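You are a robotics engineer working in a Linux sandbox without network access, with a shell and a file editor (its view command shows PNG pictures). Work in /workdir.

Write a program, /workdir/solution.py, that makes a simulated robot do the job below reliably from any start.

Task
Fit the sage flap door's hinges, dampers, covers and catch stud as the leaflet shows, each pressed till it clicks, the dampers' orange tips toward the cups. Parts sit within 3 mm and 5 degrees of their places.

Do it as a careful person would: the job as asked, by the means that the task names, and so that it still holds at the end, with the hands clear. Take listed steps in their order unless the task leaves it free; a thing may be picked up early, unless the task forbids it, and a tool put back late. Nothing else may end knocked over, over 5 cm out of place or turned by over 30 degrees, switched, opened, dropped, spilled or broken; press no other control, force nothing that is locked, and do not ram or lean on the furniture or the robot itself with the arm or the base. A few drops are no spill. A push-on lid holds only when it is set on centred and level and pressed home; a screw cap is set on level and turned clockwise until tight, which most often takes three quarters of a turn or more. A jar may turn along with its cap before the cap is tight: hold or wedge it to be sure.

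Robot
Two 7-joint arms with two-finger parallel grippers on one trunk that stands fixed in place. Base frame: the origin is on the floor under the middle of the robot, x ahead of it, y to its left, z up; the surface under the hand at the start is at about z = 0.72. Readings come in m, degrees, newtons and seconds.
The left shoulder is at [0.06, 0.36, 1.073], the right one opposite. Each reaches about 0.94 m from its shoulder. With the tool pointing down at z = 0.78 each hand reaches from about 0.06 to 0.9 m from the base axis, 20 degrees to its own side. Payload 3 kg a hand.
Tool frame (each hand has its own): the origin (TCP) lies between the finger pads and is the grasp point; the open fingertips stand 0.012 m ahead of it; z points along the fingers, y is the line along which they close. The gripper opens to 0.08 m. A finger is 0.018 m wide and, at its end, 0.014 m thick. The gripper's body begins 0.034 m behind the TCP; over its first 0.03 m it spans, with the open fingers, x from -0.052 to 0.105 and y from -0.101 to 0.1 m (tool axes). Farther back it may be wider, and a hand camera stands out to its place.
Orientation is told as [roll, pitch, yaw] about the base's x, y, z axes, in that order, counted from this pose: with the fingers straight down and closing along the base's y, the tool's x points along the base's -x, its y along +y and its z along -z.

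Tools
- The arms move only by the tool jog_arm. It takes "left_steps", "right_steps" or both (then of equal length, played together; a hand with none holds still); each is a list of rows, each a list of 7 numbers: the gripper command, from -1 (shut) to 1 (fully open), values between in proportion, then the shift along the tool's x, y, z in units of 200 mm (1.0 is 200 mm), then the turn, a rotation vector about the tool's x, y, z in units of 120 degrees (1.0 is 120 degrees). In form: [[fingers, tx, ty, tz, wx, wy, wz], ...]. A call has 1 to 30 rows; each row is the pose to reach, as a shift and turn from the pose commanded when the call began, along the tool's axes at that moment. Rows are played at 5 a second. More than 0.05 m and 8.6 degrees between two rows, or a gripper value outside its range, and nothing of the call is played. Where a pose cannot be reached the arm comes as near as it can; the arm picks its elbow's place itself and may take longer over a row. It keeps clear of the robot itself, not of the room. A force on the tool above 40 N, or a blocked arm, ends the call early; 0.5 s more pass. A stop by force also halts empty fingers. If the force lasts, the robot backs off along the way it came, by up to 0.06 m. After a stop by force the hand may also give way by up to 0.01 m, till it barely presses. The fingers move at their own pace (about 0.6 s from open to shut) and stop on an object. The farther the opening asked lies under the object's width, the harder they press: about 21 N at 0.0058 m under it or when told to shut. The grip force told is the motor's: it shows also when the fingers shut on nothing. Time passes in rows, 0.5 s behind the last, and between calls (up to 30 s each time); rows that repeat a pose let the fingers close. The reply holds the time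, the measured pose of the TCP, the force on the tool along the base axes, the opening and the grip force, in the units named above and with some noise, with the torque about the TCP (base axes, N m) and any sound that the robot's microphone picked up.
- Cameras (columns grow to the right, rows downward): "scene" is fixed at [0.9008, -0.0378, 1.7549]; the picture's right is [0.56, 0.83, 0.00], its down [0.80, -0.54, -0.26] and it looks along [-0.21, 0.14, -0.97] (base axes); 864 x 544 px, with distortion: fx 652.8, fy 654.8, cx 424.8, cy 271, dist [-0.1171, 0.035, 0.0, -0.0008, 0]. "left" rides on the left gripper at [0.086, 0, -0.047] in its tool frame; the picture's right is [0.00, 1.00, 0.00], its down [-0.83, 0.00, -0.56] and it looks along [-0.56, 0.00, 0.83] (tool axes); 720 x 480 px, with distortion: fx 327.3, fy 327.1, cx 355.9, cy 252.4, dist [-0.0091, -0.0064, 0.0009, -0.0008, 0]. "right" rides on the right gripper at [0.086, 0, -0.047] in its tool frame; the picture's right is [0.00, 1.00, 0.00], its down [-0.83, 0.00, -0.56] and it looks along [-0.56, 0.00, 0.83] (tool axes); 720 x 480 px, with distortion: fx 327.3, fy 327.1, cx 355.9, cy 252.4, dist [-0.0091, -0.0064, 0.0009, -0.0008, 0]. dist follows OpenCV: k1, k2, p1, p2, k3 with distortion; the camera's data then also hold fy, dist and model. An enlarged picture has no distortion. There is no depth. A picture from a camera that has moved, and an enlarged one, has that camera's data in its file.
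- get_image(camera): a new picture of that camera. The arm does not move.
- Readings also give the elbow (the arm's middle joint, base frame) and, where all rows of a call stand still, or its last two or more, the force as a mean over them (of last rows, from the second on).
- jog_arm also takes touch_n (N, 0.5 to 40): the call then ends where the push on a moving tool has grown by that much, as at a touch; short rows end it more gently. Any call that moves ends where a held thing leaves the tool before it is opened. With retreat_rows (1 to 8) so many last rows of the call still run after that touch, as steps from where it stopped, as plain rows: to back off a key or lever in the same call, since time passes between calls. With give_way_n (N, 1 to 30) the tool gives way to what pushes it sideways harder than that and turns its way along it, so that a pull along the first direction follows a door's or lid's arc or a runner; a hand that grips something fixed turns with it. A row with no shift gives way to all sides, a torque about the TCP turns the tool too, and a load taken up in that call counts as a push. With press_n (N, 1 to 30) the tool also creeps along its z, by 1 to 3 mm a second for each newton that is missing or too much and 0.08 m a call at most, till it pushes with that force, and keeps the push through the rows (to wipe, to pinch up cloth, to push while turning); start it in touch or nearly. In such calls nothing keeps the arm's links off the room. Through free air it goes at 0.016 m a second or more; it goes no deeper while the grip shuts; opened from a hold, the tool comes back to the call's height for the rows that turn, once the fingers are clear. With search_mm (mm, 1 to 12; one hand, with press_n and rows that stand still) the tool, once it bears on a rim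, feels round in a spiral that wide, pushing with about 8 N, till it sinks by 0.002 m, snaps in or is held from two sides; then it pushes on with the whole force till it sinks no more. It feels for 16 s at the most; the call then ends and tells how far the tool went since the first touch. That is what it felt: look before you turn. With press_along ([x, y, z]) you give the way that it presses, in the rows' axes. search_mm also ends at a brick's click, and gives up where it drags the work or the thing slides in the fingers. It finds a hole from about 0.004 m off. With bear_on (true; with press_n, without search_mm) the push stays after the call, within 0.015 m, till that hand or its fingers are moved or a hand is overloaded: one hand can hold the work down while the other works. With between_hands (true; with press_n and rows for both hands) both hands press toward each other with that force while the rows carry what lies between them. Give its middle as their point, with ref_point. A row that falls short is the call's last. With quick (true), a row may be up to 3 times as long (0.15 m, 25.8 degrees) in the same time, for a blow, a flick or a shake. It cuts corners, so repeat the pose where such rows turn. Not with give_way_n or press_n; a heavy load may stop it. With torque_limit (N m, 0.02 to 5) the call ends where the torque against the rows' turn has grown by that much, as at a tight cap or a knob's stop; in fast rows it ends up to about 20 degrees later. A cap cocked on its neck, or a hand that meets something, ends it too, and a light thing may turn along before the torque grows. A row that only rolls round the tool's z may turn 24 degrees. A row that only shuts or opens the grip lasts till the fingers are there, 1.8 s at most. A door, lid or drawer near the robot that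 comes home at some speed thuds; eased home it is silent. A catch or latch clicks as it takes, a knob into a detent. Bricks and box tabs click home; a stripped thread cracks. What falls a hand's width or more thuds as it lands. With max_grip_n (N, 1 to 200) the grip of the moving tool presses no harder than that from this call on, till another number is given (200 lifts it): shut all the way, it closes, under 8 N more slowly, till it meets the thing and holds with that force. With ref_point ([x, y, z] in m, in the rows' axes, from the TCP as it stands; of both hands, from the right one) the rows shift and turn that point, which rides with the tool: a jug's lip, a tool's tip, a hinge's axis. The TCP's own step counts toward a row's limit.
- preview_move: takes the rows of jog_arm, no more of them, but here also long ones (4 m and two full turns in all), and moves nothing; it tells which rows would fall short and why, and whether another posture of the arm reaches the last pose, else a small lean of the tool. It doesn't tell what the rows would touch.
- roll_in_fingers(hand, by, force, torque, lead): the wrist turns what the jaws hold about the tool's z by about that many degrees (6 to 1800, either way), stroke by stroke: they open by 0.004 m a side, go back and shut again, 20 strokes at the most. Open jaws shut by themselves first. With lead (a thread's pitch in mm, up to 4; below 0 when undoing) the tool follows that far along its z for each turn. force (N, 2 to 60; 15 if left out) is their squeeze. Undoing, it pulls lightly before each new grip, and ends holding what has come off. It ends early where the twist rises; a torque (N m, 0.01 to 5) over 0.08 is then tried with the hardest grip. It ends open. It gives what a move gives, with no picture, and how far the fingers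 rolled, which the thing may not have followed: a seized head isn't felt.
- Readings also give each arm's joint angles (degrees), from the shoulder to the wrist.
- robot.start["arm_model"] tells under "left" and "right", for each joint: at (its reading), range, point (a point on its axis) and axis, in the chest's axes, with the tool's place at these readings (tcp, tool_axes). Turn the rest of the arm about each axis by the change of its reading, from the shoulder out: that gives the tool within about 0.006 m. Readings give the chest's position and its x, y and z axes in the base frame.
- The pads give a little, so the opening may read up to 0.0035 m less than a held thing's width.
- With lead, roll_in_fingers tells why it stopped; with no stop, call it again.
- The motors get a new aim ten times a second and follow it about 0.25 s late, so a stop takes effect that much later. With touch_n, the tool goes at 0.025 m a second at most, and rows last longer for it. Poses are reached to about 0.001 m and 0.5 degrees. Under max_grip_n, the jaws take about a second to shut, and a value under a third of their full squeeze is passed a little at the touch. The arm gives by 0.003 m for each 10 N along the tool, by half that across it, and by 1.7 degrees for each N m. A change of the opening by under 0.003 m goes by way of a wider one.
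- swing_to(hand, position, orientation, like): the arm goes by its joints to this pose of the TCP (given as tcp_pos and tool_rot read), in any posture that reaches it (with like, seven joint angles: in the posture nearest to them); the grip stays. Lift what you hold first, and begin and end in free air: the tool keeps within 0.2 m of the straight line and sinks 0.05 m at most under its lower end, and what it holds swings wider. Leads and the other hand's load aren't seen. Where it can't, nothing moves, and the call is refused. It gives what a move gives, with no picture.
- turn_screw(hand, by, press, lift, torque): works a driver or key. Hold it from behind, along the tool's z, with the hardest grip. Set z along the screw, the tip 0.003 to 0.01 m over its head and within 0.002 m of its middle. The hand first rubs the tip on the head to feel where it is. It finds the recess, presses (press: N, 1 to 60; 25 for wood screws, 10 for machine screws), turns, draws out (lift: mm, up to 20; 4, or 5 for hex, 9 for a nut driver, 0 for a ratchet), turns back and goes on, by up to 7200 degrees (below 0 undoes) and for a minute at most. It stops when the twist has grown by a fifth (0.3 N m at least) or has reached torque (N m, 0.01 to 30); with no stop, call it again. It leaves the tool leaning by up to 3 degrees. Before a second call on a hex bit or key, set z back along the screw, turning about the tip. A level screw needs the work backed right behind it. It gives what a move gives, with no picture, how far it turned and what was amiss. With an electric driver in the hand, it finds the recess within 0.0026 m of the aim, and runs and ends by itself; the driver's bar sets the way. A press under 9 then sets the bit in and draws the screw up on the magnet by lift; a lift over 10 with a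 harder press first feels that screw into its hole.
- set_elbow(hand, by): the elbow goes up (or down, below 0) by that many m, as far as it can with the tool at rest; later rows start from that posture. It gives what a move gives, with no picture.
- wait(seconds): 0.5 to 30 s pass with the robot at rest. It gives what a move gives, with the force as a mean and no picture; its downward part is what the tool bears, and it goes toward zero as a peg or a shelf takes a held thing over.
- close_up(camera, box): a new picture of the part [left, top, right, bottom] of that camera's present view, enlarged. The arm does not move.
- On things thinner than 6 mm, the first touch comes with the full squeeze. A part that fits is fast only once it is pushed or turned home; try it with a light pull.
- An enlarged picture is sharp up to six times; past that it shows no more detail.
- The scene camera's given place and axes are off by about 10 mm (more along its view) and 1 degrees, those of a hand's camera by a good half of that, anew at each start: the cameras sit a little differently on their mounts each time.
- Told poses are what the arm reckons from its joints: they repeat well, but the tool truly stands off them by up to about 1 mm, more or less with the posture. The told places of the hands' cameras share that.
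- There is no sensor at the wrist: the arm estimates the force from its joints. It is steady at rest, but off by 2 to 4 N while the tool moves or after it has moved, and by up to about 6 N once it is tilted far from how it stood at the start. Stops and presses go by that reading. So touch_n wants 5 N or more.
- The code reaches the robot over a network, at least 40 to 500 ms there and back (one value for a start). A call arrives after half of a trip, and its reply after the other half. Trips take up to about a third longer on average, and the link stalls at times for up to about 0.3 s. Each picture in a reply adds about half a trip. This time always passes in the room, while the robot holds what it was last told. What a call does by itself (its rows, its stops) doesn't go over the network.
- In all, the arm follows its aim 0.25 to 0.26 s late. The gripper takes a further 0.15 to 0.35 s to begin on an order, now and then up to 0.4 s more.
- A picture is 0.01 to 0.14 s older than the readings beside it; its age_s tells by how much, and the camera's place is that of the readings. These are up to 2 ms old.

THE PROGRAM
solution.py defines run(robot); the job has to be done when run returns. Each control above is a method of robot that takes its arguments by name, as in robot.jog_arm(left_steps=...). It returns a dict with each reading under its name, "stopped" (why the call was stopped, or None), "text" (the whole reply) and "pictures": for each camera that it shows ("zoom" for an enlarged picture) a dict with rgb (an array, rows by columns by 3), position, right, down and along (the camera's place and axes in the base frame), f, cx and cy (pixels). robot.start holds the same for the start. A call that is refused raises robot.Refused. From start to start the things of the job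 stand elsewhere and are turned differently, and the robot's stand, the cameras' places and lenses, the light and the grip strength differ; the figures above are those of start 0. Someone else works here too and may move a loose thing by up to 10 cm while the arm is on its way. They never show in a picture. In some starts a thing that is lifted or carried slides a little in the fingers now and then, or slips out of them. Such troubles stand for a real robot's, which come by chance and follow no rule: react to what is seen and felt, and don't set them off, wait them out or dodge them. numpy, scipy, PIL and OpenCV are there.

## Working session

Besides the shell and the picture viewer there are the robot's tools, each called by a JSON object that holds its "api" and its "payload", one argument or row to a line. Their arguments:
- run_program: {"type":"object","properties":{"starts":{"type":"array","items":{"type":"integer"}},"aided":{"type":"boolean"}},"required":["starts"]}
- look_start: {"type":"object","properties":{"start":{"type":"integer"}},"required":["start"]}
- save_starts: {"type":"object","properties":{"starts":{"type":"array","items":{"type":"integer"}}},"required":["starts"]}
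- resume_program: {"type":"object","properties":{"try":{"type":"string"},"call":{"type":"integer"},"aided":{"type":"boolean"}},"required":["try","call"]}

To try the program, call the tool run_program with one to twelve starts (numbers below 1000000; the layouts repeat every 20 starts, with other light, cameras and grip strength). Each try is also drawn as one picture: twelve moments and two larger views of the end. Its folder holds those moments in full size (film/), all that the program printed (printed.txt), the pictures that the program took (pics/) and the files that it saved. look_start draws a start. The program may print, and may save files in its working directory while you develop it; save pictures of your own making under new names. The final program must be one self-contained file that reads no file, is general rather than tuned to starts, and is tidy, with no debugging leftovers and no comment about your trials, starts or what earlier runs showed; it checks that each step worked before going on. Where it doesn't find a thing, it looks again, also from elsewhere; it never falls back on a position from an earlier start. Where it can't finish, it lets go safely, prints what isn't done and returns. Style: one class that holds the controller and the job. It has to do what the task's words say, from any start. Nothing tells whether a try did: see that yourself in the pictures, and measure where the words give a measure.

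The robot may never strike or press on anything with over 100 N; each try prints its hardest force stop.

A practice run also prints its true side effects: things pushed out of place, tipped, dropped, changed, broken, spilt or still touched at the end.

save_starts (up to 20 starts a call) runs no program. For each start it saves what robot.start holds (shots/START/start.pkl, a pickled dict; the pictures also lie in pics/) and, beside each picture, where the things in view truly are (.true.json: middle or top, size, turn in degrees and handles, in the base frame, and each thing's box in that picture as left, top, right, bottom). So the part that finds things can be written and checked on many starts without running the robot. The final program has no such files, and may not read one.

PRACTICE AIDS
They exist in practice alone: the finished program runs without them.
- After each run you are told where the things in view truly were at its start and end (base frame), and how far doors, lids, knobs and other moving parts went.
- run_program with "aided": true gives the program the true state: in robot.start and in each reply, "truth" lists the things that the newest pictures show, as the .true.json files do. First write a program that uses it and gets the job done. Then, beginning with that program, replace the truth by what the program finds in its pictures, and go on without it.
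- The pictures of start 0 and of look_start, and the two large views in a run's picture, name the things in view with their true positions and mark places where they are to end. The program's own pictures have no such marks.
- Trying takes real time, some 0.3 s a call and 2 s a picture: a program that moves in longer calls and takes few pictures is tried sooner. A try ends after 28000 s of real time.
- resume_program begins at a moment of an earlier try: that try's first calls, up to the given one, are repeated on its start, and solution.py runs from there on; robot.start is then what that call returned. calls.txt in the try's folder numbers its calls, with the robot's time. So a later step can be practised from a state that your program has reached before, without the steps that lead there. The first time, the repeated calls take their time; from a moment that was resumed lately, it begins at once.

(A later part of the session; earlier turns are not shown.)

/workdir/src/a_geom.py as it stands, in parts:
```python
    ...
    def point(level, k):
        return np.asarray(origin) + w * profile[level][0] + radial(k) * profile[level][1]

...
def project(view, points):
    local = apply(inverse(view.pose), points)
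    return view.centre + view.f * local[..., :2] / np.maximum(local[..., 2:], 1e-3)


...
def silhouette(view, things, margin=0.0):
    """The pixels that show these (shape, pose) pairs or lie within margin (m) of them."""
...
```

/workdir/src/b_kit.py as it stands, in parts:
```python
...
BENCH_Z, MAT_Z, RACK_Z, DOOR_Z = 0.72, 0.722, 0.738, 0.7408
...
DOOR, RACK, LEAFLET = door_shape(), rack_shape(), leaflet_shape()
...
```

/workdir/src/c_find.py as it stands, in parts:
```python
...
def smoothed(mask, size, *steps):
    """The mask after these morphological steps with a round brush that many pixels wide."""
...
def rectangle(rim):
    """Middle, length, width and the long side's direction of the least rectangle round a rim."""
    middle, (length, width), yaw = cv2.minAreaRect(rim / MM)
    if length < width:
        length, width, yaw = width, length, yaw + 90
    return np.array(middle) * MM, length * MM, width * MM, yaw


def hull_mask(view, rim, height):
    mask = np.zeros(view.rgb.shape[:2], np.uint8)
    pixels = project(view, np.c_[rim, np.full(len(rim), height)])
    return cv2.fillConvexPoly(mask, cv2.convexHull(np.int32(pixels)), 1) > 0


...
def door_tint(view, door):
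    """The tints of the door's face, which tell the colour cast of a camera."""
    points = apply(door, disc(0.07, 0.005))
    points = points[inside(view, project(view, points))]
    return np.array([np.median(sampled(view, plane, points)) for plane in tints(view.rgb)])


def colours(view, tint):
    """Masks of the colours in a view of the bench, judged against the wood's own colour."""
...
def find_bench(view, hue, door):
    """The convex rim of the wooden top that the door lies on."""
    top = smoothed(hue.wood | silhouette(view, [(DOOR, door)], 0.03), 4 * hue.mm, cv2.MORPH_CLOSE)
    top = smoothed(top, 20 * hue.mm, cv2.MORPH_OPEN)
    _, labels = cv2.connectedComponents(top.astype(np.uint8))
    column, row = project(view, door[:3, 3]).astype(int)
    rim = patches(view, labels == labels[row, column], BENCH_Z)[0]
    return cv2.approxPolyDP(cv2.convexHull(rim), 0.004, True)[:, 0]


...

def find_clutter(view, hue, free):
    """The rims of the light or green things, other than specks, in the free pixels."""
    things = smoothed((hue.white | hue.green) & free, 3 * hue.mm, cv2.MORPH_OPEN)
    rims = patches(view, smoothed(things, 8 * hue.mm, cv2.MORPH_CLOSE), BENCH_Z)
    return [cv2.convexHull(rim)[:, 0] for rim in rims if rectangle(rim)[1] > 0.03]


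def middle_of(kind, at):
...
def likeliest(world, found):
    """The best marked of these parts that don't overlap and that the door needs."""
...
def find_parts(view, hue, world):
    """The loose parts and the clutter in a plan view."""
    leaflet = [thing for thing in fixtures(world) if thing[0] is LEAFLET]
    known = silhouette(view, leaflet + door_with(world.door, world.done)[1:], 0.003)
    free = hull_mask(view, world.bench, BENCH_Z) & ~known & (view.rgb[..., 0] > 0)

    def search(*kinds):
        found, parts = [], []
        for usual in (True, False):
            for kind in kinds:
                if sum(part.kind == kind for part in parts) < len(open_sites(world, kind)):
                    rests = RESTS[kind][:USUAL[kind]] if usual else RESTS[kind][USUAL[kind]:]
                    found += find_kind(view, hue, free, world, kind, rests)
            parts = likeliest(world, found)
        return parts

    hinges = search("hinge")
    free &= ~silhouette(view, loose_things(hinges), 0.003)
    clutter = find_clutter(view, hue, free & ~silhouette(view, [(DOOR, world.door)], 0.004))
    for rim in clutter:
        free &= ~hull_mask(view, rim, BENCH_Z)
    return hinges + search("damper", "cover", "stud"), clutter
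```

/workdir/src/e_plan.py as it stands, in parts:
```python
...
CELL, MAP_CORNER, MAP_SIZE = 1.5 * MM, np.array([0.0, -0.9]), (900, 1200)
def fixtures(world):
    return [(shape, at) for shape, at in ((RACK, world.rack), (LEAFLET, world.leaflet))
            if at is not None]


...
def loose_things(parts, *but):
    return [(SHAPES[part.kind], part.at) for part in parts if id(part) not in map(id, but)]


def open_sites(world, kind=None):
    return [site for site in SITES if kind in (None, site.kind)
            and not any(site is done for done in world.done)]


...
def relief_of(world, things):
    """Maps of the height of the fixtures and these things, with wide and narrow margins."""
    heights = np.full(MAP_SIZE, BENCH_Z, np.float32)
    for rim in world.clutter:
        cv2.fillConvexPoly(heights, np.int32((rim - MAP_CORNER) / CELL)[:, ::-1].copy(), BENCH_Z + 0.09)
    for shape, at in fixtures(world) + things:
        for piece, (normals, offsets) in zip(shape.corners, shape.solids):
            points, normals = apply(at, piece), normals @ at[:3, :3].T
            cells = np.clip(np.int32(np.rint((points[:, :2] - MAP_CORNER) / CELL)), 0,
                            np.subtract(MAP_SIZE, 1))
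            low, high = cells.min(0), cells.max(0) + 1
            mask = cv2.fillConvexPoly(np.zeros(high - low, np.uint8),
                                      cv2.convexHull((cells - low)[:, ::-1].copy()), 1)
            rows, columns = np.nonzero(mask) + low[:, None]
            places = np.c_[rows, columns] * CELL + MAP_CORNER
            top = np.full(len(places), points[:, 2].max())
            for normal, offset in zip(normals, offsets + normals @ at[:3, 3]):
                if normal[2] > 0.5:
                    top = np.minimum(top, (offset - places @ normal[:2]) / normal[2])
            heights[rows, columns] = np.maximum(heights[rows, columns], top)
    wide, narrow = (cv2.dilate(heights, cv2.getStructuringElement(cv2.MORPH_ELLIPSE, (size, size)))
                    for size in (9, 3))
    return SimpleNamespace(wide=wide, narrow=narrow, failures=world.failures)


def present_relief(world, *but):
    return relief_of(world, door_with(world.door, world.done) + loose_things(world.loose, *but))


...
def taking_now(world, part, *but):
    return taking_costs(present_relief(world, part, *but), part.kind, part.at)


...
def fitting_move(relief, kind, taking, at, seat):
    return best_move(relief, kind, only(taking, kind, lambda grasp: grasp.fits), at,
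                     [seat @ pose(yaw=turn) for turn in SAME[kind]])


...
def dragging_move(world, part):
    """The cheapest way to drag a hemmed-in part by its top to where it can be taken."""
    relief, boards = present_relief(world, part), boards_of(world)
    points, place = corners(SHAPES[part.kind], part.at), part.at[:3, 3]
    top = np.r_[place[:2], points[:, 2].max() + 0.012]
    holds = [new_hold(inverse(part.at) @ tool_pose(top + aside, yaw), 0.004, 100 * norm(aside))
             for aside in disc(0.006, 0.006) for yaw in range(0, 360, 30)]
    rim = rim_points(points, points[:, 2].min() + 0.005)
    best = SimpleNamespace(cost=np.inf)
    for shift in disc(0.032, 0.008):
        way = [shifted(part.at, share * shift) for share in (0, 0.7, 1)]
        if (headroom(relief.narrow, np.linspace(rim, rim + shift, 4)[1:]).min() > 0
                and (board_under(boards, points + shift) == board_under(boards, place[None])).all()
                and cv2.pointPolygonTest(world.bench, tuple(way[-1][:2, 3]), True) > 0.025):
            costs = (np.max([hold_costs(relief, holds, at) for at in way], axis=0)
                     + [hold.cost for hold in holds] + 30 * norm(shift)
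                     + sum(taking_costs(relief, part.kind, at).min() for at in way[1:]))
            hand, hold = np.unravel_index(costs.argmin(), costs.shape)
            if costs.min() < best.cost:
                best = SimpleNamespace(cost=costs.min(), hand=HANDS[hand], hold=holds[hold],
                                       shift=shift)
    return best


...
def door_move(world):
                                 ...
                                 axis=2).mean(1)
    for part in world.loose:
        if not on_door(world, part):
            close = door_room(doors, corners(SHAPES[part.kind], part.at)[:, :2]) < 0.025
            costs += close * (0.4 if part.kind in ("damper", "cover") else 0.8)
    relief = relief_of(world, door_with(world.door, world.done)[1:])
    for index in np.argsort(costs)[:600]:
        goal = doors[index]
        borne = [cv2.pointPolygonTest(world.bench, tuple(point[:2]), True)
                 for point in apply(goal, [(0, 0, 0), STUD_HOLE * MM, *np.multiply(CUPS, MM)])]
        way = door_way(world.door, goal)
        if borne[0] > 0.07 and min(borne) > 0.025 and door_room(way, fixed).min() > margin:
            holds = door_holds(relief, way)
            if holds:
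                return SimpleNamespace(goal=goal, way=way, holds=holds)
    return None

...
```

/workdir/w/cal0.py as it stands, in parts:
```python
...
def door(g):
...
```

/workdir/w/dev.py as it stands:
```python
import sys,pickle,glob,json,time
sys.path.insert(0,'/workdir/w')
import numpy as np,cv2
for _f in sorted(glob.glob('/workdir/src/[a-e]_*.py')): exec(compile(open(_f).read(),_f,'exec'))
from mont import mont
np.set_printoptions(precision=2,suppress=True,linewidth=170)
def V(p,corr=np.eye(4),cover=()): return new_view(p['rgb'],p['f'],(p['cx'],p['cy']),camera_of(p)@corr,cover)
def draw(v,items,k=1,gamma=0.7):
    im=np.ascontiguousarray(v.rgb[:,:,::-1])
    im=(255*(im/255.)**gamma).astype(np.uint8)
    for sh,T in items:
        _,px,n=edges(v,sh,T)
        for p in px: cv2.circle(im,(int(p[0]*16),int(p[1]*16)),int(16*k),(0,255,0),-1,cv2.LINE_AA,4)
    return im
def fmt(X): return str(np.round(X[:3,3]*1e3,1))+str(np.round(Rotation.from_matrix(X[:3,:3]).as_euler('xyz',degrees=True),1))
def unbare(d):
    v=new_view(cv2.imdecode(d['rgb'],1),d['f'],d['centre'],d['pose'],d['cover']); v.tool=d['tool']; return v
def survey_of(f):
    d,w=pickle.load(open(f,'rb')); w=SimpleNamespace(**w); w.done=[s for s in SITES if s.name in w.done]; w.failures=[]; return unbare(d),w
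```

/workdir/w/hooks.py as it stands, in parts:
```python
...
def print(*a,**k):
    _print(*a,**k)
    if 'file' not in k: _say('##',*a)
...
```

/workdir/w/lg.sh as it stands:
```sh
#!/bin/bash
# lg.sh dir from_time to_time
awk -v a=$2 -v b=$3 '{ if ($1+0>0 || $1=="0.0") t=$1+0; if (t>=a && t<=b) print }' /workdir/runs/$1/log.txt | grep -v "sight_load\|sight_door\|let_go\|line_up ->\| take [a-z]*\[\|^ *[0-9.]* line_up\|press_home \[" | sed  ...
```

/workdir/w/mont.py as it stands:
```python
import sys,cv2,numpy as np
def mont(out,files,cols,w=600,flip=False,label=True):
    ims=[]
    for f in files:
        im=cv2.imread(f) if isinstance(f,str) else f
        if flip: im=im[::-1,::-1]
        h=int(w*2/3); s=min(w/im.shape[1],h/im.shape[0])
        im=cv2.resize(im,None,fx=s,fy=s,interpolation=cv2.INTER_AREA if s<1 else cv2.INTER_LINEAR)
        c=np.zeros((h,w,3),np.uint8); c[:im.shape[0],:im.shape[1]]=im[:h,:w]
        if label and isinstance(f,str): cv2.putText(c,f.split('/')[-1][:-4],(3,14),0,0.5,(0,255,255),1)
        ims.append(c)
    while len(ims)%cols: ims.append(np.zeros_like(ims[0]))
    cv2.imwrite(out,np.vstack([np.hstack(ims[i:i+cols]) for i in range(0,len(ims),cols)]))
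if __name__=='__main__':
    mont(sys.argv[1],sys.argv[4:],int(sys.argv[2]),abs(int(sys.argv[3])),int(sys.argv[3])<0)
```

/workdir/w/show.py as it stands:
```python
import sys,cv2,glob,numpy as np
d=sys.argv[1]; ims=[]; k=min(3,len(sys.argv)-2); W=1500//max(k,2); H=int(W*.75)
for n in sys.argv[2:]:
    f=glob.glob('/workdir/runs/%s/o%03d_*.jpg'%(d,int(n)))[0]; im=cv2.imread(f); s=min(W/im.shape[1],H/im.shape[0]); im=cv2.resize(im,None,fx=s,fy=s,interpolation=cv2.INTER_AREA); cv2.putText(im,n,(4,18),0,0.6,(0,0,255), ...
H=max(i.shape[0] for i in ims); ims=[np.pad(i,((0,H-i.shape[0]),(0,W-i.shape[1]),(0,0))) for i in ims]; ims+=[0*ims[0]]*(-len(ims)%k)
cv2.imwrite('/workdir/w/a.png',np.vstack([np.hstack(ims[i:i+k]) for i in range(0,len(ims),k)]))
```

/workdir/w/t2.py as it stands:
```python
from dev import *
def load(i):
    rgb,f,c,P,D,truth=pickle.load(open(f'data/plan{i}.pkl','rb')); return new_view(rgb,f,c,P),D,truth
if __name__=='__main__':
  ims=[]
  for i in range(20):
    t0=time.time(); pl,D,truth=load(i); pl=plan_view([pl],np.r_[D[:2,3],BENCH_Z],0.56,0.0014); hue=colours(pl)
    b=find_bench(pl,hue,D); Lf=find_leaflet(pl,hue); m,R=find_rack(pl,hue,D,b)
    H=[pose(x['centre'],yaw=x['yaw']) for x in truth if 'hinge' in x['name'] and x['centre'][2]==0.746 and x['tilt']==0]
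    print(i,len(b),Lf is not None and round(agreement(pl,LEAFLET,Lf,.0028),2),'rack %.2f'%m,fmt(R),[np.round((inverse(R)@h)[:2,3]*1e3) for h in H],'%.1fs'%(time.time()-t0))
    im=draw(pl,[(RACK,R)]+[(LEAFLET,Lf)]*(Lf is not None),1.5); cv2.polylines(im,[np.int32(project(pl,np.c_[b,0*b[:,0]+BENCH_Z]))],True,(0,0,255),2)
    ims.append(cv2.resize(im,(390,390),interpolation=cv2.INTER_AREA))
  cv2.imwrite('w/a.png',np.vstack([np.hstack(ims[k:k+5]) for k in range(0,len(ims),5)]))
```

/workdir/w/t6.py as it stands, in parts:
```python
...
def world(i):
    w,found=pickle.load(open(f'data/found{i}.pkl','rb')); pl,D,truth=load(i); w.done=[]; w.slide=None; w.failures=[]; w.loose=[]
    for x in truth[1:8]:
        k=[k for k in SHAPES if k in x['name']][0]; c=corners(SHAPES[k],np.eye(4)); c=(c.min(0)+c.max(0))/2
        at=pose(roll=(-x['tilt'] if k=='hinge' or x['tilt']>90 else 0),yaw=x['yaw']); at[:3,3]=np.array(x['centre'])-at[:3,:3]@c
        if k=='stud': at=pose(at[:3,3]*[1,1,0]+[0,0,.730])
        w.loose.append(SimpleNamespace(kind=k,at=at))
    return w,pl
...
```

{"api": "run_program", "payload": {
  "starts": [85,81,83,84,87,89]
}}

```text
start 85: the program ran to its end; ended at 666 s after 309 calls; force stops 0; side effects: none; picture: runs/019_start85/film.png
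truly, at the start (base frame, m): sage flap door middle [0.775, -0.061, 0.731], turned -53.0 degrees; press-in hinge middle [0.545, -0.078, 0.733], turned 48.0 degrees; soft-close damper middle [0.355, 0.059, 0.731], turned 71.0 degrees; arm cover middle [0.431, -0.006, 0.727], turned -149.0 degrees; press-in hinge middle [0.607, 0.162, 0.735], turned 5.0 degrees; soft-close damper middle [0.507, 0.003, 0.731], turned 150.0 degrees; arm cover middle [0.587, -0.181, 0.727], turned 44.0 degrees; catch stud middle [0.426, 0.237, 0.73], turned 158.0 degrees
truly, at the end (base frame, m): sage flap door middle [0.708, -0.092, 0.731], turned -76.0 degrees; press-in hinge middle [0.833, -0.179, 0.749], turned -76.0 degrees; soft-close damper middle [0.819, -0.182, 0.768], turned -76.0 degrees; arm cover middle [0.858, -0.172, 0.762], turned 105.0 degrees; press-in hinge middle [0.775, 0.044, 0.749], turned -76.0 degrees; soft-close damper middle [0.762, 0.041, 0.768], turned -75.0 degrees; arm cover middle [0.801, 0.051, 0.762], turned 105.0 degrees; catch stud middle [0.648, -0.107, 0.741], turned 53.0 degrees
Setback: the damper isn't where it was seen.
All parts are fitted.
sim 666s real 536s cpu 114s

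start 81: the program ran to its end; ended at 456 s after 219 calls; force stops 0; side effects: none; picture: runs/019_start81/film.png
truly, at the start (base frame, m): sage flap door middle [0.51, -0.116, 0.731], turned -91.0 degrees; press-in hinge middle [0.411, 0.155, 0.746], turned -90.0 degrees; soft-close damper middle [0.293, -0.156, 0.731], turned -7.0 degrees; arm cover middle [0.331, -0.318, 0.727], turned -61.0 degrees; press-in hinge middle [0.541, 0.155, 0.746], turned -90.0 degrees; soft-close damper middle [0.306, 0.033, 0.731], turned 85.0 degrees; arm cover middle [0.373, 0.07, 0.729], turned 32.0 degrees; catch stud middle [0.25, 0.064, 0.73], turned 59.0 degrees; yellow socket breaker middle [0.664, -0.505, 0.761], turned -90.0 degrees; black leakage switch middle [0.775, -0.44, 0.761], turned -90.0 degrees; surge cartridge middle [0.535, -0.495, 0.732], turned -90.0 degrees; green light breaker middle [0.664, -0.555, 0.761], turned -90.0 degrees; surge protector base middle [0.775, -0.5, 0.749], turned -90.0 degrees; red main switch middle [0.775, -0.56, 0.761], turned -90.0 degrees; purple hob breaker middle [0.664, -0.605, 0.761], turned -90.0 degrees; flap door leaflet middle [0.785, -0.034, 0.794], turned -88.0 degrees
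truly, at the end (base frame, m): sage flap door middle [0.51, -0.116, 0.731], turned -91.0 degrees; press-in hinge middle [0.61, -0.002, 0.749], turned -90.0 degrees; soft-close damper middle [0.594, -0.232, 0.768], turned -90.0 degrees; arm cover middle [0.634, -0.232, 0.762], turned -90.0 degrees; press-in hinge middle [0.608, -0.232, 0.749], turned -90.0 degrees; soft-close damper middle [0.597, -0.002, 0.768], turned -91.0 degrees; arm cover middle [0.637, -0.002, 0.762], turned 90.0 degrees; catch stud middle [0.448, -0.115, 0.741], turned 59.0 degrees; blue neutral bar middle [0.523, -0.68, 0.731], turned -90.0 degrees; green earth bar middle [0.523, -0.58, 0.731], turned -90.0 degrees
Setback: the damper isn't where it was seen.
All parts are fitted.
sim 456s real 378s cpu 63s

start 83: the program ran to its end; ended at 470 s after 235 calls; force stops 0; side effects: none; picture: runs/019_start83/film.png
truly, at the start (base frame, m): sage flap door middle [0.634, -0.02, 0.731], turned -37.0 degrees; press-in hinge middle [0.393, 0.117, 0.746], turned -45.0 degrees; soft-close damper middle [0.287, 0.048, 0.731], turned -165.0 degrees; arm cover middle [0.484, -0.123, 0.727], turned 47.0 degrees; press-in hinge middle [0.485, 0.209, 0.746], turned -45.0 degrees; soft-close damper middle [0.434, -0.076, 0.731], turned -2.0 degrees; arm cover middle [0.618, -0.243, 0.727], turned 67.0 degrees; catch stud middle [0.522, -0.159, 0.73], turned 15.0 degrees; flap door leaflet middle [0.867, 0.235, 0.794], turned -42.0 degrees; surge cartridge middle [0.94, -0.255, 0.732], turned -45.0 degrees
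truly, at the end (base frame, m): sage flap door middle [0.634, -0.02, 0.731], turned -37.0 degrees; press-in hinge middle [0.602, 0.129, 0.749], turned -37.0 degrees; soft-close damper middle [0.777, -0.021, 0.768], turned -37.0 degrees; arm cover middle [0.618, 0.15, 0.762], turned -37.0 degrees; press-in hinge middle [0.785, -0.01, 0.749], turned -37.0 degrees; soft-close damper middle [0.594, 0.118, 0.768], turned -37.0 degrees; arm cover middle [0.801, 0.011, 0.762], turned 143.0 degrees; catch stud middle [0.596, -0.069, 0.741], turned 7.0 degrees
All parts are fitted.
sim 470s real 402s cpu 69s

start 84: the program ran to its end; ended at 396 s after 219 calls; force stops 0; side effects: none; picture: runs/019_start84/film.png
truly, at the start (base frame, m): sage flap door middle [0.621, 0.02, 0.731], turned -42.0 degrees; press-in hinge middle [0.313, 0.065, 0.738], turned 4.0 degrees; soft-close damper middle [0.457, -0.031, 0.731], turned 175.0 degrees; arm cover middle [0.419, -0.071, 0.727], turned -116.0 degrees; press-in hinge middle [0.45, 0.244, 0.746], turned -45.0 degrees; soft-close damper middle [0.541, -0.124, 0.731], turned 6.0 degrees; arm cover middle [0.585, -0.208, 0.727], turned -2.0 degrees; catch stud middle [0.473, -0.092, 0.73], turned 7.0 degrees; flap door leaflet middle [0.815, 0.252, 0.794], turned -48.0 degrees; surge cartridge middle [0.905, -0.219, 0.732], turned -45.0 degrees
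truly, at the end (base frame, m): sage flap door middle [0.621, 0.02, 0.731], turned -42.0 degrees; press-in hinge middle [0.772, 0.016, 0.749], turned -42.0 degrees; soft-close damper middle [0.763, 0.006, 0.768], turned -42.0 degrees; arm cover middle [0.62, 0.19, 0.762], turned -42.0 degrees; press-in hinge middle [0.602, 0.171, 0.749], turned -42.0 degrees; soft-close damper middle [0.593, 0.16, 0.768], turned -42.0 degrees; arm cover middle [0.79, 0.036, 0.762], turned -42.0 degrees; catch stud middle [0.579, -0.026, 0.741], turned -5.0 degrees
Setback: the damper isn't where it was seen.
All parts are fitted.
sim 396s real 349s cpu 64s

start 87: the program ran to its end; ended at 629 s after 248 calls; force stops 0; side effects: none; picture: runs/019_start87/film.png
truly, at the start (base frame, m): sage flap door middle [0.695, 0.046, 0.731], turned -46.0 degrees; press-in hinge middle [0.464, 0.188, 0.746], turned -45.0 degrees; soft-close damper middle [0.434, 0.262, 0.731], turned -99.0 degrees; arm cover middle [0.568, -0.003, 0.727], turned 48.0 degrees; press-in hinge middle [0.556, 0.28, 0.746], turned -45.0 degrees; soft-close damper middle [0.591, -0.063, 0.731], turned -3.0 degrees; arm cover middle [0.686, -0.198, 0.727], turned -175.0 degrees; catch stud middle [0.522, 0.023, 0.73], turned -81.0 degrees; flap door leaflet middle [0.892, 0.295, 0.794], turned -46.0 degrees
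truly, at the end (base frame, m): sage flap door middle [0.668, 0.031, 0.731], turned -72.0 degrees; press-in hinge middle [0.464, 0.188, 0.746], turned -45.0 degrees; soft-close damper middle [0.434, 0.262, 0.731], turned -99.0 degrees; arm cover middle [0.569, 0.14, 0.748], turned -71.0 degrees; press-in hinge middle [0.556, 0.28, 0.746], turned -45.0 degrees; soft-close damper middle [0.607, 0.075, 0.752], turned -72.0 degrees; arm cover middle [0.646, -0.088, 0.748], turned -116.0 degrees; catch stud middle [0.522, 0.023, 0.73], turned -81.0 degrees
Setback: the hinge can't be taken.
Setback: the hinge can't be taken.
Setback: the hinge can't be taken.
Setback: the hinge can't be taken.
Setback: the hinge can't be taken.
Setback: the hinge can't be taken.
Setback: the hinge can't be taken.
Setback: the hinge can't be taken.
Setback: the hinge can't be taken.
Setback: the hinge can't be taken.
Setback: the hinge can't be taken.
Setback: the hinge can't be taken.
Setback: the hinge can't be taken.
Setback: the hinge can't be taken.
Not done: hinge 1, hinge 2, damper 1, damper 2, cover 1, cover 2, stud.
sim 296s real 786s cpu 377s

start 89: the program ran to its end; ended at 469 s after 188 calls; force stops 0; side effects: none; picture: runs/019_start89/film.png
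truly, at the start (base frame, m): sage flap door middle [0.536, -0.164, 0.731], turned -100.0 degrees; press-in hinge middle [0.461, 0.105, 0.746], turned -90.0 degrees; soft-close damper middle [0.352, 0.042, 0.731], turned 162.0 degrees; arm cover middle [0.352, -0.422, 0.727], turned 72.0 degrees; press-in hinge middle [0.572, 0.132, 0.738], turned -172.0 degrees; soft-close damper middle [0.341, -0.128, 0.731], turned -104.0 degrees; arm cover middle [0.356, -0.063, 0.727], turned -140.0 degrees; catch stud middle [0.374, -0.199, 0.73], turned -104.0 degrees; surge cartridge middle [0.585, -0.545, 0.732], turned -90.0 degrees; yellow socket breaker middle [0.714, -0.555, 0.761], turned -90.0 degrees; flap door leaflet middle [0.885, -0.191, 0.794], turned -97.0 degrees; black leakage switch middle [0.825, -0.49, 0.761], turned -90.0 degrees; green earth bar middle [0.573, -0.63, 0.731], turned -90.0 degrees; green light breaker middle [0.714, -0.605, 0.761], turned -90.0 degrees
truly, at the end (base frame, m): sage flap door middle [0.536, -0.164, 0.731], turned -100.0 degrees; press-in hinge middle [0.461, 0.105, 0.746], turned -90.0 degrees; soft-close damper middle [0.352, 0.042, 0.731], turned 162.0 degrees; arm cover middle [0.352, -0.422, 0.727], turned 72.0 degrees; press-in hinge middle [0.615, -0.294, 0.749], turned -100.0 degrees; soft-close damper middle [0.341, -0.128, 0.731], turned -104.0 degrees; arm cover middle [0.356, -0.063, 0.727], turned -140.0 degrees; catch stud middle [0.374, -0.199, 0.73], turned -104.0 degrees
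Setback: the hinge can't be taken.
Setback: the hinge can't be taken.
Setback: the hinge can't be taken.
Setback: the hinge can't be taken.
Setback: the hinge can't be taken.
Setback: the hinge can't be taken.
Setback: the hinge can't be taken.
Setback: the hinge can't be taken.
Setback: the hinge can't be taken.
Setback: the hinge can't be taken.
Setback: the hinge can't be taken.
Setback: the hinge can't be taken.
Setback: the hinge can't be taken.
Setback: the hinge can't be taken.
Not done: hinge 1, damper 1, damper 2, cover 1, cover 2, stud.
sim 157s real 697s cpu 350s
```

```bash
cd /workdir && w/lg.sh 019_start87 60 215 170 | grep -v "  fit \|^ *[0-9.]* fit o" | head -70; echo; w/lg.sh 019_start89 60 125 170 | grep -v "^ *[0-9.]* fit o" | head -50
```

```text
 65.5 calibrate_hand -> [694.9 45.9 740.6 | -0.1 0.0 -45.8]
 65.5 corr scene[16.1 -11.2 20.6 | -0.2 1.0 0.4] left[3.0 -2.3 11.2 | -0.5 0.5 0.2] right[-2.3 5.0 -5.7 | -0.4 0.3 -0.1] door [695.1 46.2 740.8 | -0.0 -0.0 -45.7]
 65.5 survey
 77.4 parked left [-87, -25, 23, 146, 11, 58, -26] [0.089, 0.2921, 1.391]
 77.4 parked right [-74, -24, 11, 146, 5, 57, -21] [0.0609, -0.3059, 1.395]
 77.4 parts o014_survey 20s door [694.9 46.2 740.8 | 0.0 0.0 -45.7] clutter 10 
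 hinge[533.7 257.4 738.1 | -0.5 0.3 -44.5] 0.55 
 hinge[442.3 165.6 738.5 | -1.0 0.1 -44.5] 0.54 
 stud[521.9 22.4 730.0 | 0.1 0.6 -0.0] 0.62 
 damper[440.6 259.8 729.7 | -0.5 0.1 -99.5] 0.61 
 damper[591.3 -56.5 729.7 | -0.6 -0.2 -2.8] 0.58 
 cover[686.6 -197.0 731.6 | -1.6 -0.0 -175.8] 0.56 
 cover[567.3 -2.4 731.8 | 0.5 1.1 47.5] 0.50
 77.4 set_aside damper[591.3 -56.5 729.7 | -0.6 -0.2 -2.8]
 77.4 approach damper[591.3 -56.5 729.7 | -0.6 -0.2 -2.8] 
 118.2 sight_part left damper[591.3 -56.5 729.7 | -0.6 -0.2 -2.8]
 118.2 approach -> left cost 1.3 grasp [0.0 0.0 10.0 | 0.0 0.0 -90.0] open 36
 125.4 play left 9 {'touch_n': 8} left [-0.6 -0.6 -0.5] 0.1deg z 738.2 F [0.7, -0.3, 0.5] w 0.0361
 127.0 play left 3 {} left [-0.1 0. 0. ] 0.0deg z 738.2 F [0.56, -0.32, 0.85] w 0.0239
 128.5 put_down [625.1 62.0 749.5 | 0.0 0.0 -45.7]
 129.8 play left 3 {} left [-0.4 0.1 -0.6] 0.0deg z 788.9 F [0.6, -0.7, -1.0] w 0.0239
 132.1 held [1.0 0.2 9.1 | -179.3 0.1 89.8]
 135.8 play left 5 {'touch_n': 6} left [-0.5 0.8 2.7] 0.3deg z 759.3 F [0.7, -1.1, 0.5] w 0.0239 TOUCH
 139.2 set_aside cover[686.6 -197.0 731.6 | -1.6 -0.0 -175.8]
 139.2 approach cover[686.6 -197.0 731.6 | -1.6 -0.0 -175.8] 
 151.1 parked left [-104, -30, 40, 145, 21, 61, -34] [0.1371, 0.2729, 1.3779]
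 160.0 sight_part right cover[686.6 -197.0 731.6 | -1.6 -0.0 -175.8]
 160.0 approach -> right cost 1.8 grasp [0.0 0.0 5.0 | 0.0 0.0 -90.0] open 36
 166.3 play right 9 {'touch_n': 8} left [-0.5 0.5 -0.5] 0.2deg z 735.3 F [-3.6, -0.2, -0.2] w 0.0361
 167.8 play right 3 {} left [0.2 0. 0.1] 0.5deg z 735.4 F [-3.22, -1.22, -0.05] w 0.0237
 169.2 put_down [725.3 -70.8 751.7 | 0.0 0.0 -90.7]
 170.5 play right 3 {} left [-0.6 0.7 0.1] 0.0deg z 786.8 F [-0.7, 0.4, -0.9] w 0.0237
 174.0 held [0.7 0.2 4.3 | -179.9 0.1 90.4]
 177.7 play right 5 {'touch_n': 6} left [ 0.6 -0.7 2.4] 0.3deg z 756.4 F [-2.0, -0.4, 2.2] w 0.0237 TOUCH
 181.1 set_aside cover[567.3 -2.4 731.8 | 0.5 1.1 47.5]
 181.1 approach cover[567.3 -2.4 731.8 | 0.5 1.1 47.5] 
 195.7 parked right [-81, -24, 18, 146, 9, 58, -24] [0.076, -0.2981, 1.393]
 205.3 sight_part left cover[567.3 -2.4 731.8 | 0.5 1.1 47.5]
 205.3 approach -> left cost 3.2 grasp [0.0 0.0 5.0 | 0.0 0.0 -90.0] open 36
 213.3 play left 10 {'touch_n': 8} left [ 0.4 0.2 -0.5] 0.1deg z 735.0 F [0.4, -0.6, 0.9] w 0.0359
 214.9 play left 3 {} left [0. 0. 0.] 0.0deg z 735.0 F [0.57, -0.34, 0.56] w 0.0239

 68.1 calibrate_hand -> [536.3 -163.5 740.9 | 0.1 0.0 -99.8]
 68.1 corr scene[2.2 1.6 5.0 | -0.9 1.0 -0.7] left[-2.7 -6.4 9.0 | 0.2 0.5 0.2] right[-2.7 -1.6 4.0 | 0.3 -0.8 0.3] door [536.4 -163.4 741.0 | 0.0 0.0 -99.5]
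 68.1 survey
 79.3 parked left [-80, -24, 17, 146, 8, 57, -24] [0.0741, 0.298, 1.3932]
 79.3 parked right [-102, -29, 38, 145, 20, 60, -33] [0.129, -0.2769, 1.3811]
 79.3 parts o014_survey 24s door [536.4 -163.4 740.8 | 0.0 0.0 -99.5] clutter 14 
 hinge[567.1 162.2 733.8 | -4.9 0.5 -171.4] 0.52 
 hinge[430.3 105.5 738.2 | -0.5 0.4 -89.8] 0.45 
 cover[356.6 -62.2 731.7 | -0.1 2.9 39.7] 0.71 
 cover[352.9 -420.4 731.7 | -0.6 -0.2 72.1] 0.57 
 stud[374.2 -197.6 730.0 | -0.7 0.7 0.0] 0.56 
 damper[349.7 36.5 729.6 | -0.3 -2.5 161.6] 0.55 
 damper[347.6 -128.8 729.6 | -0.1 -1.0 -103.6] 0.50
 79.3 fit_part hinge[567.1 162.2 733.8 | -4.9 0.5 -171.4] hinge 2
 79.3 approach hinge[567.1 162.2 733.8 | -4.9 0.5 -171.4] 
 119.6 sight_part right hinge[567.1 162.2 733.8 | -4.9 0.5 -171.4]
 119.6 approach -> right cost 6.6 grasp [0.0 16.0 27.9 | 0.0 -20.0 -90.0] open 30
 124.0 play right 9 {'touch_n': 8} left [-0.3 0.6 -1. ] 0.1deg z 760.0 F [-1.0, 1.9, -0.8] w 0.0301
```

```bash
cd /workdir && grep -n "survey " runs/019_start87/log.txt | head -3 | cut -c1-150; grep -n "survey " runs/019_start89/log.txt | head -3| cut -c1-150; n=$(ls runs/019_start87/*survey.jpg | sed -n 2p | sed 's/.*\/o0*\([0-9]*\)_.*/\1/'); python3 w/show.py 019_start87 14 $n; cp w/a.png w/b.png; python3 w/show.py 019_start89 14 15; python3 -c "
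import cv2,numpy as np
cv2.imwrite('w/a.png',np.vstack([cv2.imread('w/b.png'),cv2.imread('w/a.png')]))"
```

```text
27:  77.4    parts o014_survey 20s door [694.9 46.2 740.8 | 0.0 0.0 -45.7] clutter 10 
106: 296.2    parts o032_survey 20s door [668.4 31.2 740.8 | 0.0 0.0 -71.7] clutter 10 
119: 296.2    parts o034_survey 21s door [668.5 31.2 740.8 | 0.0 0.0 -71.7] clutter 10 
27:  79.3    parts o014_survey 24s door [536.4 -163.4 740.8 | 0.0 0.0 -99.5] clutter 14 
77: 157.2    parts o027_survey 22s door [536.3 -163.5 740.8 | 0.0 0.0 -99.5] clutter 14 
89: 157.2    parts o029_survey 23s door [536.3 -163.5 740.8 | 0.0 0.0 -99.5] clutter 14 
```

View /workdir/w/a.png

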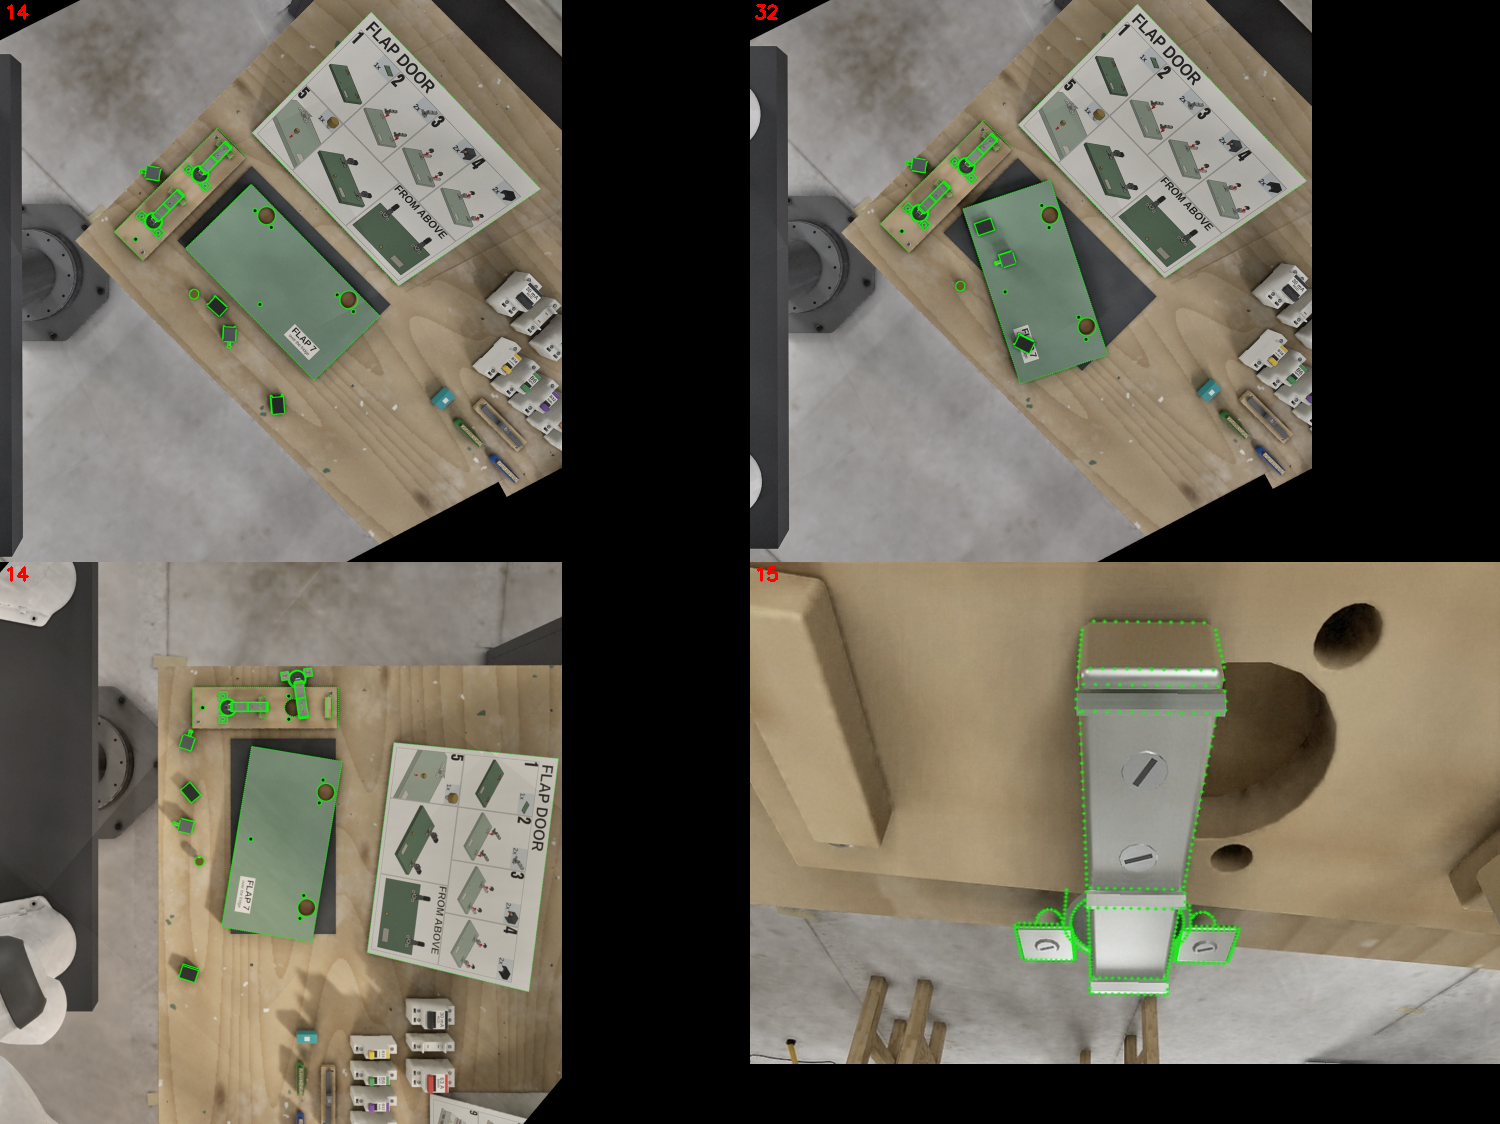

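```bash
cd /workdir/w && cat > t10.py <<'E'
from dev import *
ims=[]
for f in ('019_start87/o032','019_start89/o027'):
    v,w=survey_of(f'/workdir/runs/{f}_survey.pkl')
    hue=colours(v,door_tint(v,w.door))
    parts,cl=find_parts(v,hue,w); w.loose=likeliest(w,parts); w.clutter=cl
    im=draw(v,loose_things(w.loose)+fixtures(w))
    for c in cl: cv2.polylines(im,[np.int32(project(v,np.c_[c,np.full(len(c),BENCH_Z)]))],True,(0,0,255),3)
    ims.append(cv2.resize(im,(750,750),interpolation=cv2.INTER_AREA))
    for p in w.loose:
        if p.kind=='hinge':
            t=taking_now(w,p); print(fmt(p.at),t.min(1),[fitting_move(present_relief(w,p),'hinge',t,p.at,w.door@s.seat).cost for s in open_sites(w,'hinge')])
cv2.imwrite('/workdir/w/a.png',np.hstack(ims))
E
export OMP_NUM_THREADS=1 OPENBLAS_NUM_THREADS=1 && python3 t10.py
```

```text
[533.7 257.4 738.2][ -0.7   0.3 -44.5] [inf inf] [inf, inf]
[442.3 165.6 738.5][ -0.9   0.1 -44.5] [inf inf] [inf, inf]
[430.3 105.7 738.2][ -0.3   0.7 -89.9] [inf inf] [inf]
```

View /workdir/w/a.png

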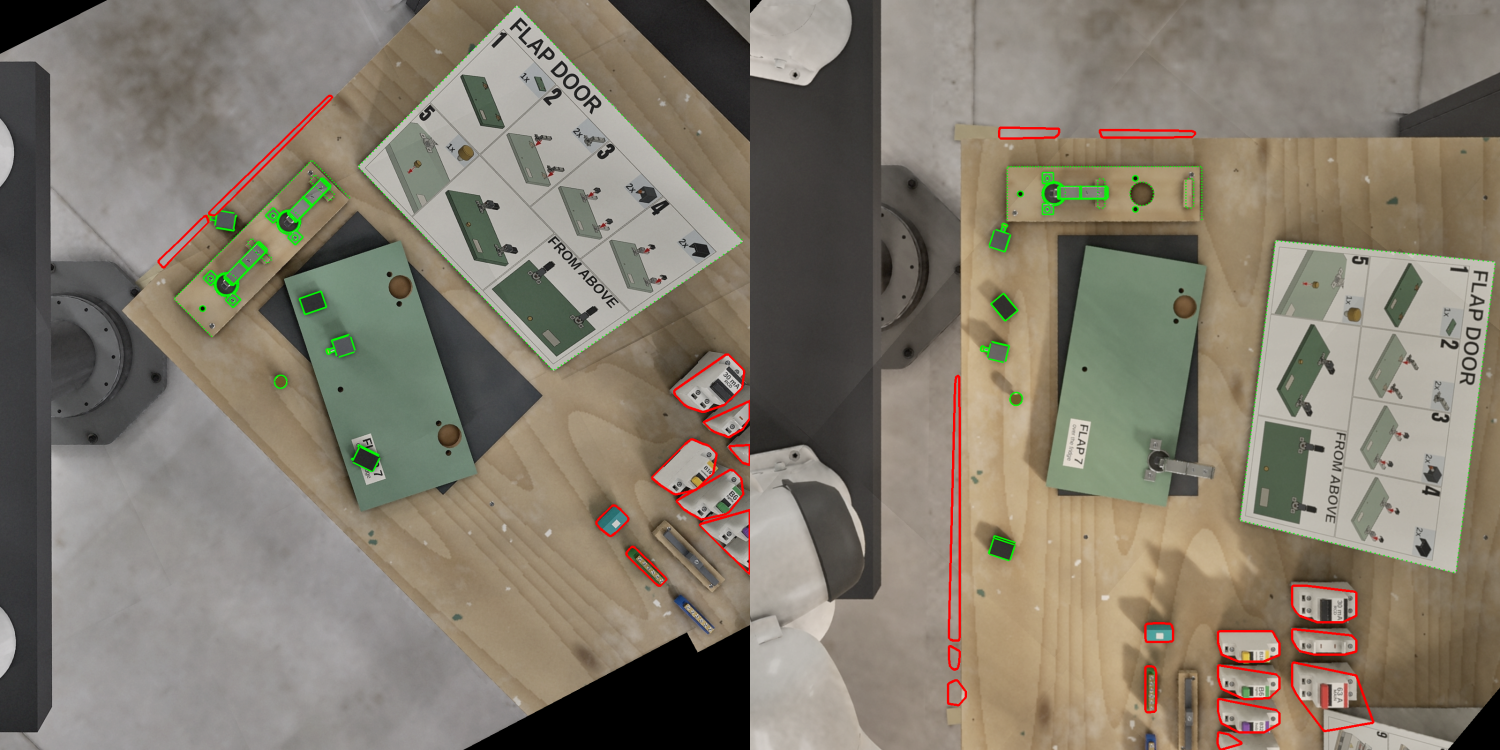

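```bash
cd /workdir && python3 - <<'E'
import sys; sys.path.insert(0,'w'); from ed import *
sub('src/c_find.py','''    top = smoothed(top, 20 * hue.mm, cv2.MORPH_OPEN)
''','''    top = smoothed(top, 45 * hue.mm, cv2.MORPH_OPEN)
''','''    clutter = find_clutter(view, hue, free & ~silhouette(view, [(DOOR, world.door)], 0.004))
    for rim in clutter:
        free &= ~hull_mask(view, rim, BENCH_Z)
    return hinges + search("damper", "cover", "stud"), clutter
''','''    clutter = find_clutter(view, hue, world.bench,
                           free & ~silhouette(view, [(DOOR, world.door)], 0.004))
    for rim in clutter:
        if rectangle(rim)[1] > 0.06:
            free &= ~hull_mask(view, rim, BENCH_Z)
    parts = hinges + search("damper", "cover", "stud")
    return parts, [rim for rim in clutter
                   if all(depth_in(rim, part.at[:2, 3]) < -0.01 for part in parts)]
''','''def find_clutter(view, hue, free):''','''def find_clutter(view, hue, bench, free):''',
'''    return [cv2.convexHull(rim)[:, 0] for rim in rims if rectangle(rim)[1] > 0.03]
''','''    return [cv2.convexHull(rim)[:, 0] for rim in rims
            if rectangle(rim)[1] > 0.03 and depth_in(bench, rectangle(rim)[0]) > 0.015]
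''','''def hull_mask(view, rim, height):''','''def depth_in(rim, point):
    """How far a point lies inside a rim."""
    return cv2.pointPolygonTest(rim, (float(point[0]), float(point[1])), True)


def hull_mask(view, rim, height):''')
sub('src/e_plan.py','''        cv2.fillConvexPoly(heights, np.int32((rim - MAP_CORNER) / CELL)[:, ::-1].copy(), BENCH_Z + 0.09)
''','''        cv2.fillConvexPoly(heights, np.int32((rim - MAP_CORNER) / CELL)[:, ::-1].copy(),
                           BENCH_Z + min(0.09, 2.5 * rectangle(rim)[2]))
''','cv2.pointPolygonTest(world.bench, tuple(way[-1][:2, 3]), True) > 0.025','depth_in(world.bench, place + shift) > 0.025',
'cv2.pointPolygonTest(world.bench, tuple(point[:2]), True)','depth_in(world.bench, point)')
E
cat w/t9.py; ls runs/*/o014_survey.pkl | wc -l
```

```text
# offline survey test on old plans and saved surveys
from t2 import *
import resource
from multiprocessing import Pool
cv2.setNumThreads(1)
def one(i):
    t0=time.time(); pl,D,truth=load(i%20)
    if i>=20: pl,w0=survey_of(sorted(glob.glob(f'runs/*_start{i}/*survey.pkl'))[0])
    d=find_door(pl,[]); tint=door_tint(pl,D)
    p2=plan_view([pl],np.r_[D[:2,3],BENCH_Z],0.56,0.0014); hue=colours(p2,tint)
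    w=SimpleNamespace(door=D,bench=find_bench(p2,hue,D),leaflet=find_leaflet(p2,hue),done=[],refuted=[]); w.rack=find_rack(p2,hue,D,w.bench)
    parts,w.clutter=find_parts(pl,colours(pl,tint),w)
    if i<20: pickle.dump((w,parts),open(f'data/found{i}.pkl','wb'))
    o=['door %.1f %.1f'%(gap(d,D)[0]*1e3,gap(d,D)[1]),'L' if w.leaflet is not None else 'no-leaflet','R' if w.rack is not None else 'no-rack']
    for x in truth[1:8]:
        kind=[k for k in SHAPES if k in x['name']][0]
        e=[(np.linalg.norm(middle_of(kind,p.at)[:2]-x['centre'][:2]),p) for p in parts if p.kind==kind]
        if not e: o.append('MISSING-'+kind); continue
        d,p=min(e,key=lambda e:e[0]); dy=0 if kind=='stud' else abs((yaw_of(p.at)-x['yaw']+90*(1+(kind!='cover')))%(180*(1+(kind!='cover')))-90*(1+(kind!='cover')))
        dz=(middle_of(kind,p.at)[2]-x['centre'][2])*1e3
        o.append('%s%d,%d%s'%(kind[0],d*1e3,dz,'!!' if d>.008 or dy>6 or abs(tilt_of(p.at)-x['tilt'])>10 else ''))
    o+=['m',*['%d'%(100*p.mark) for p in parts]]
    return '%2d '%i+' '.join(o)+' %.0fs %dMB'%(time.time()-t0,resource.getrusage(0).ru_maxrss/1e3)
if __name__=='__main__':
    for r in Pool(2).imap(one,[int(a) for a in sys.argv[1:]] or list(range(24))+[25,27,28,29,31,32]): print(r,flush=True)
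32
```

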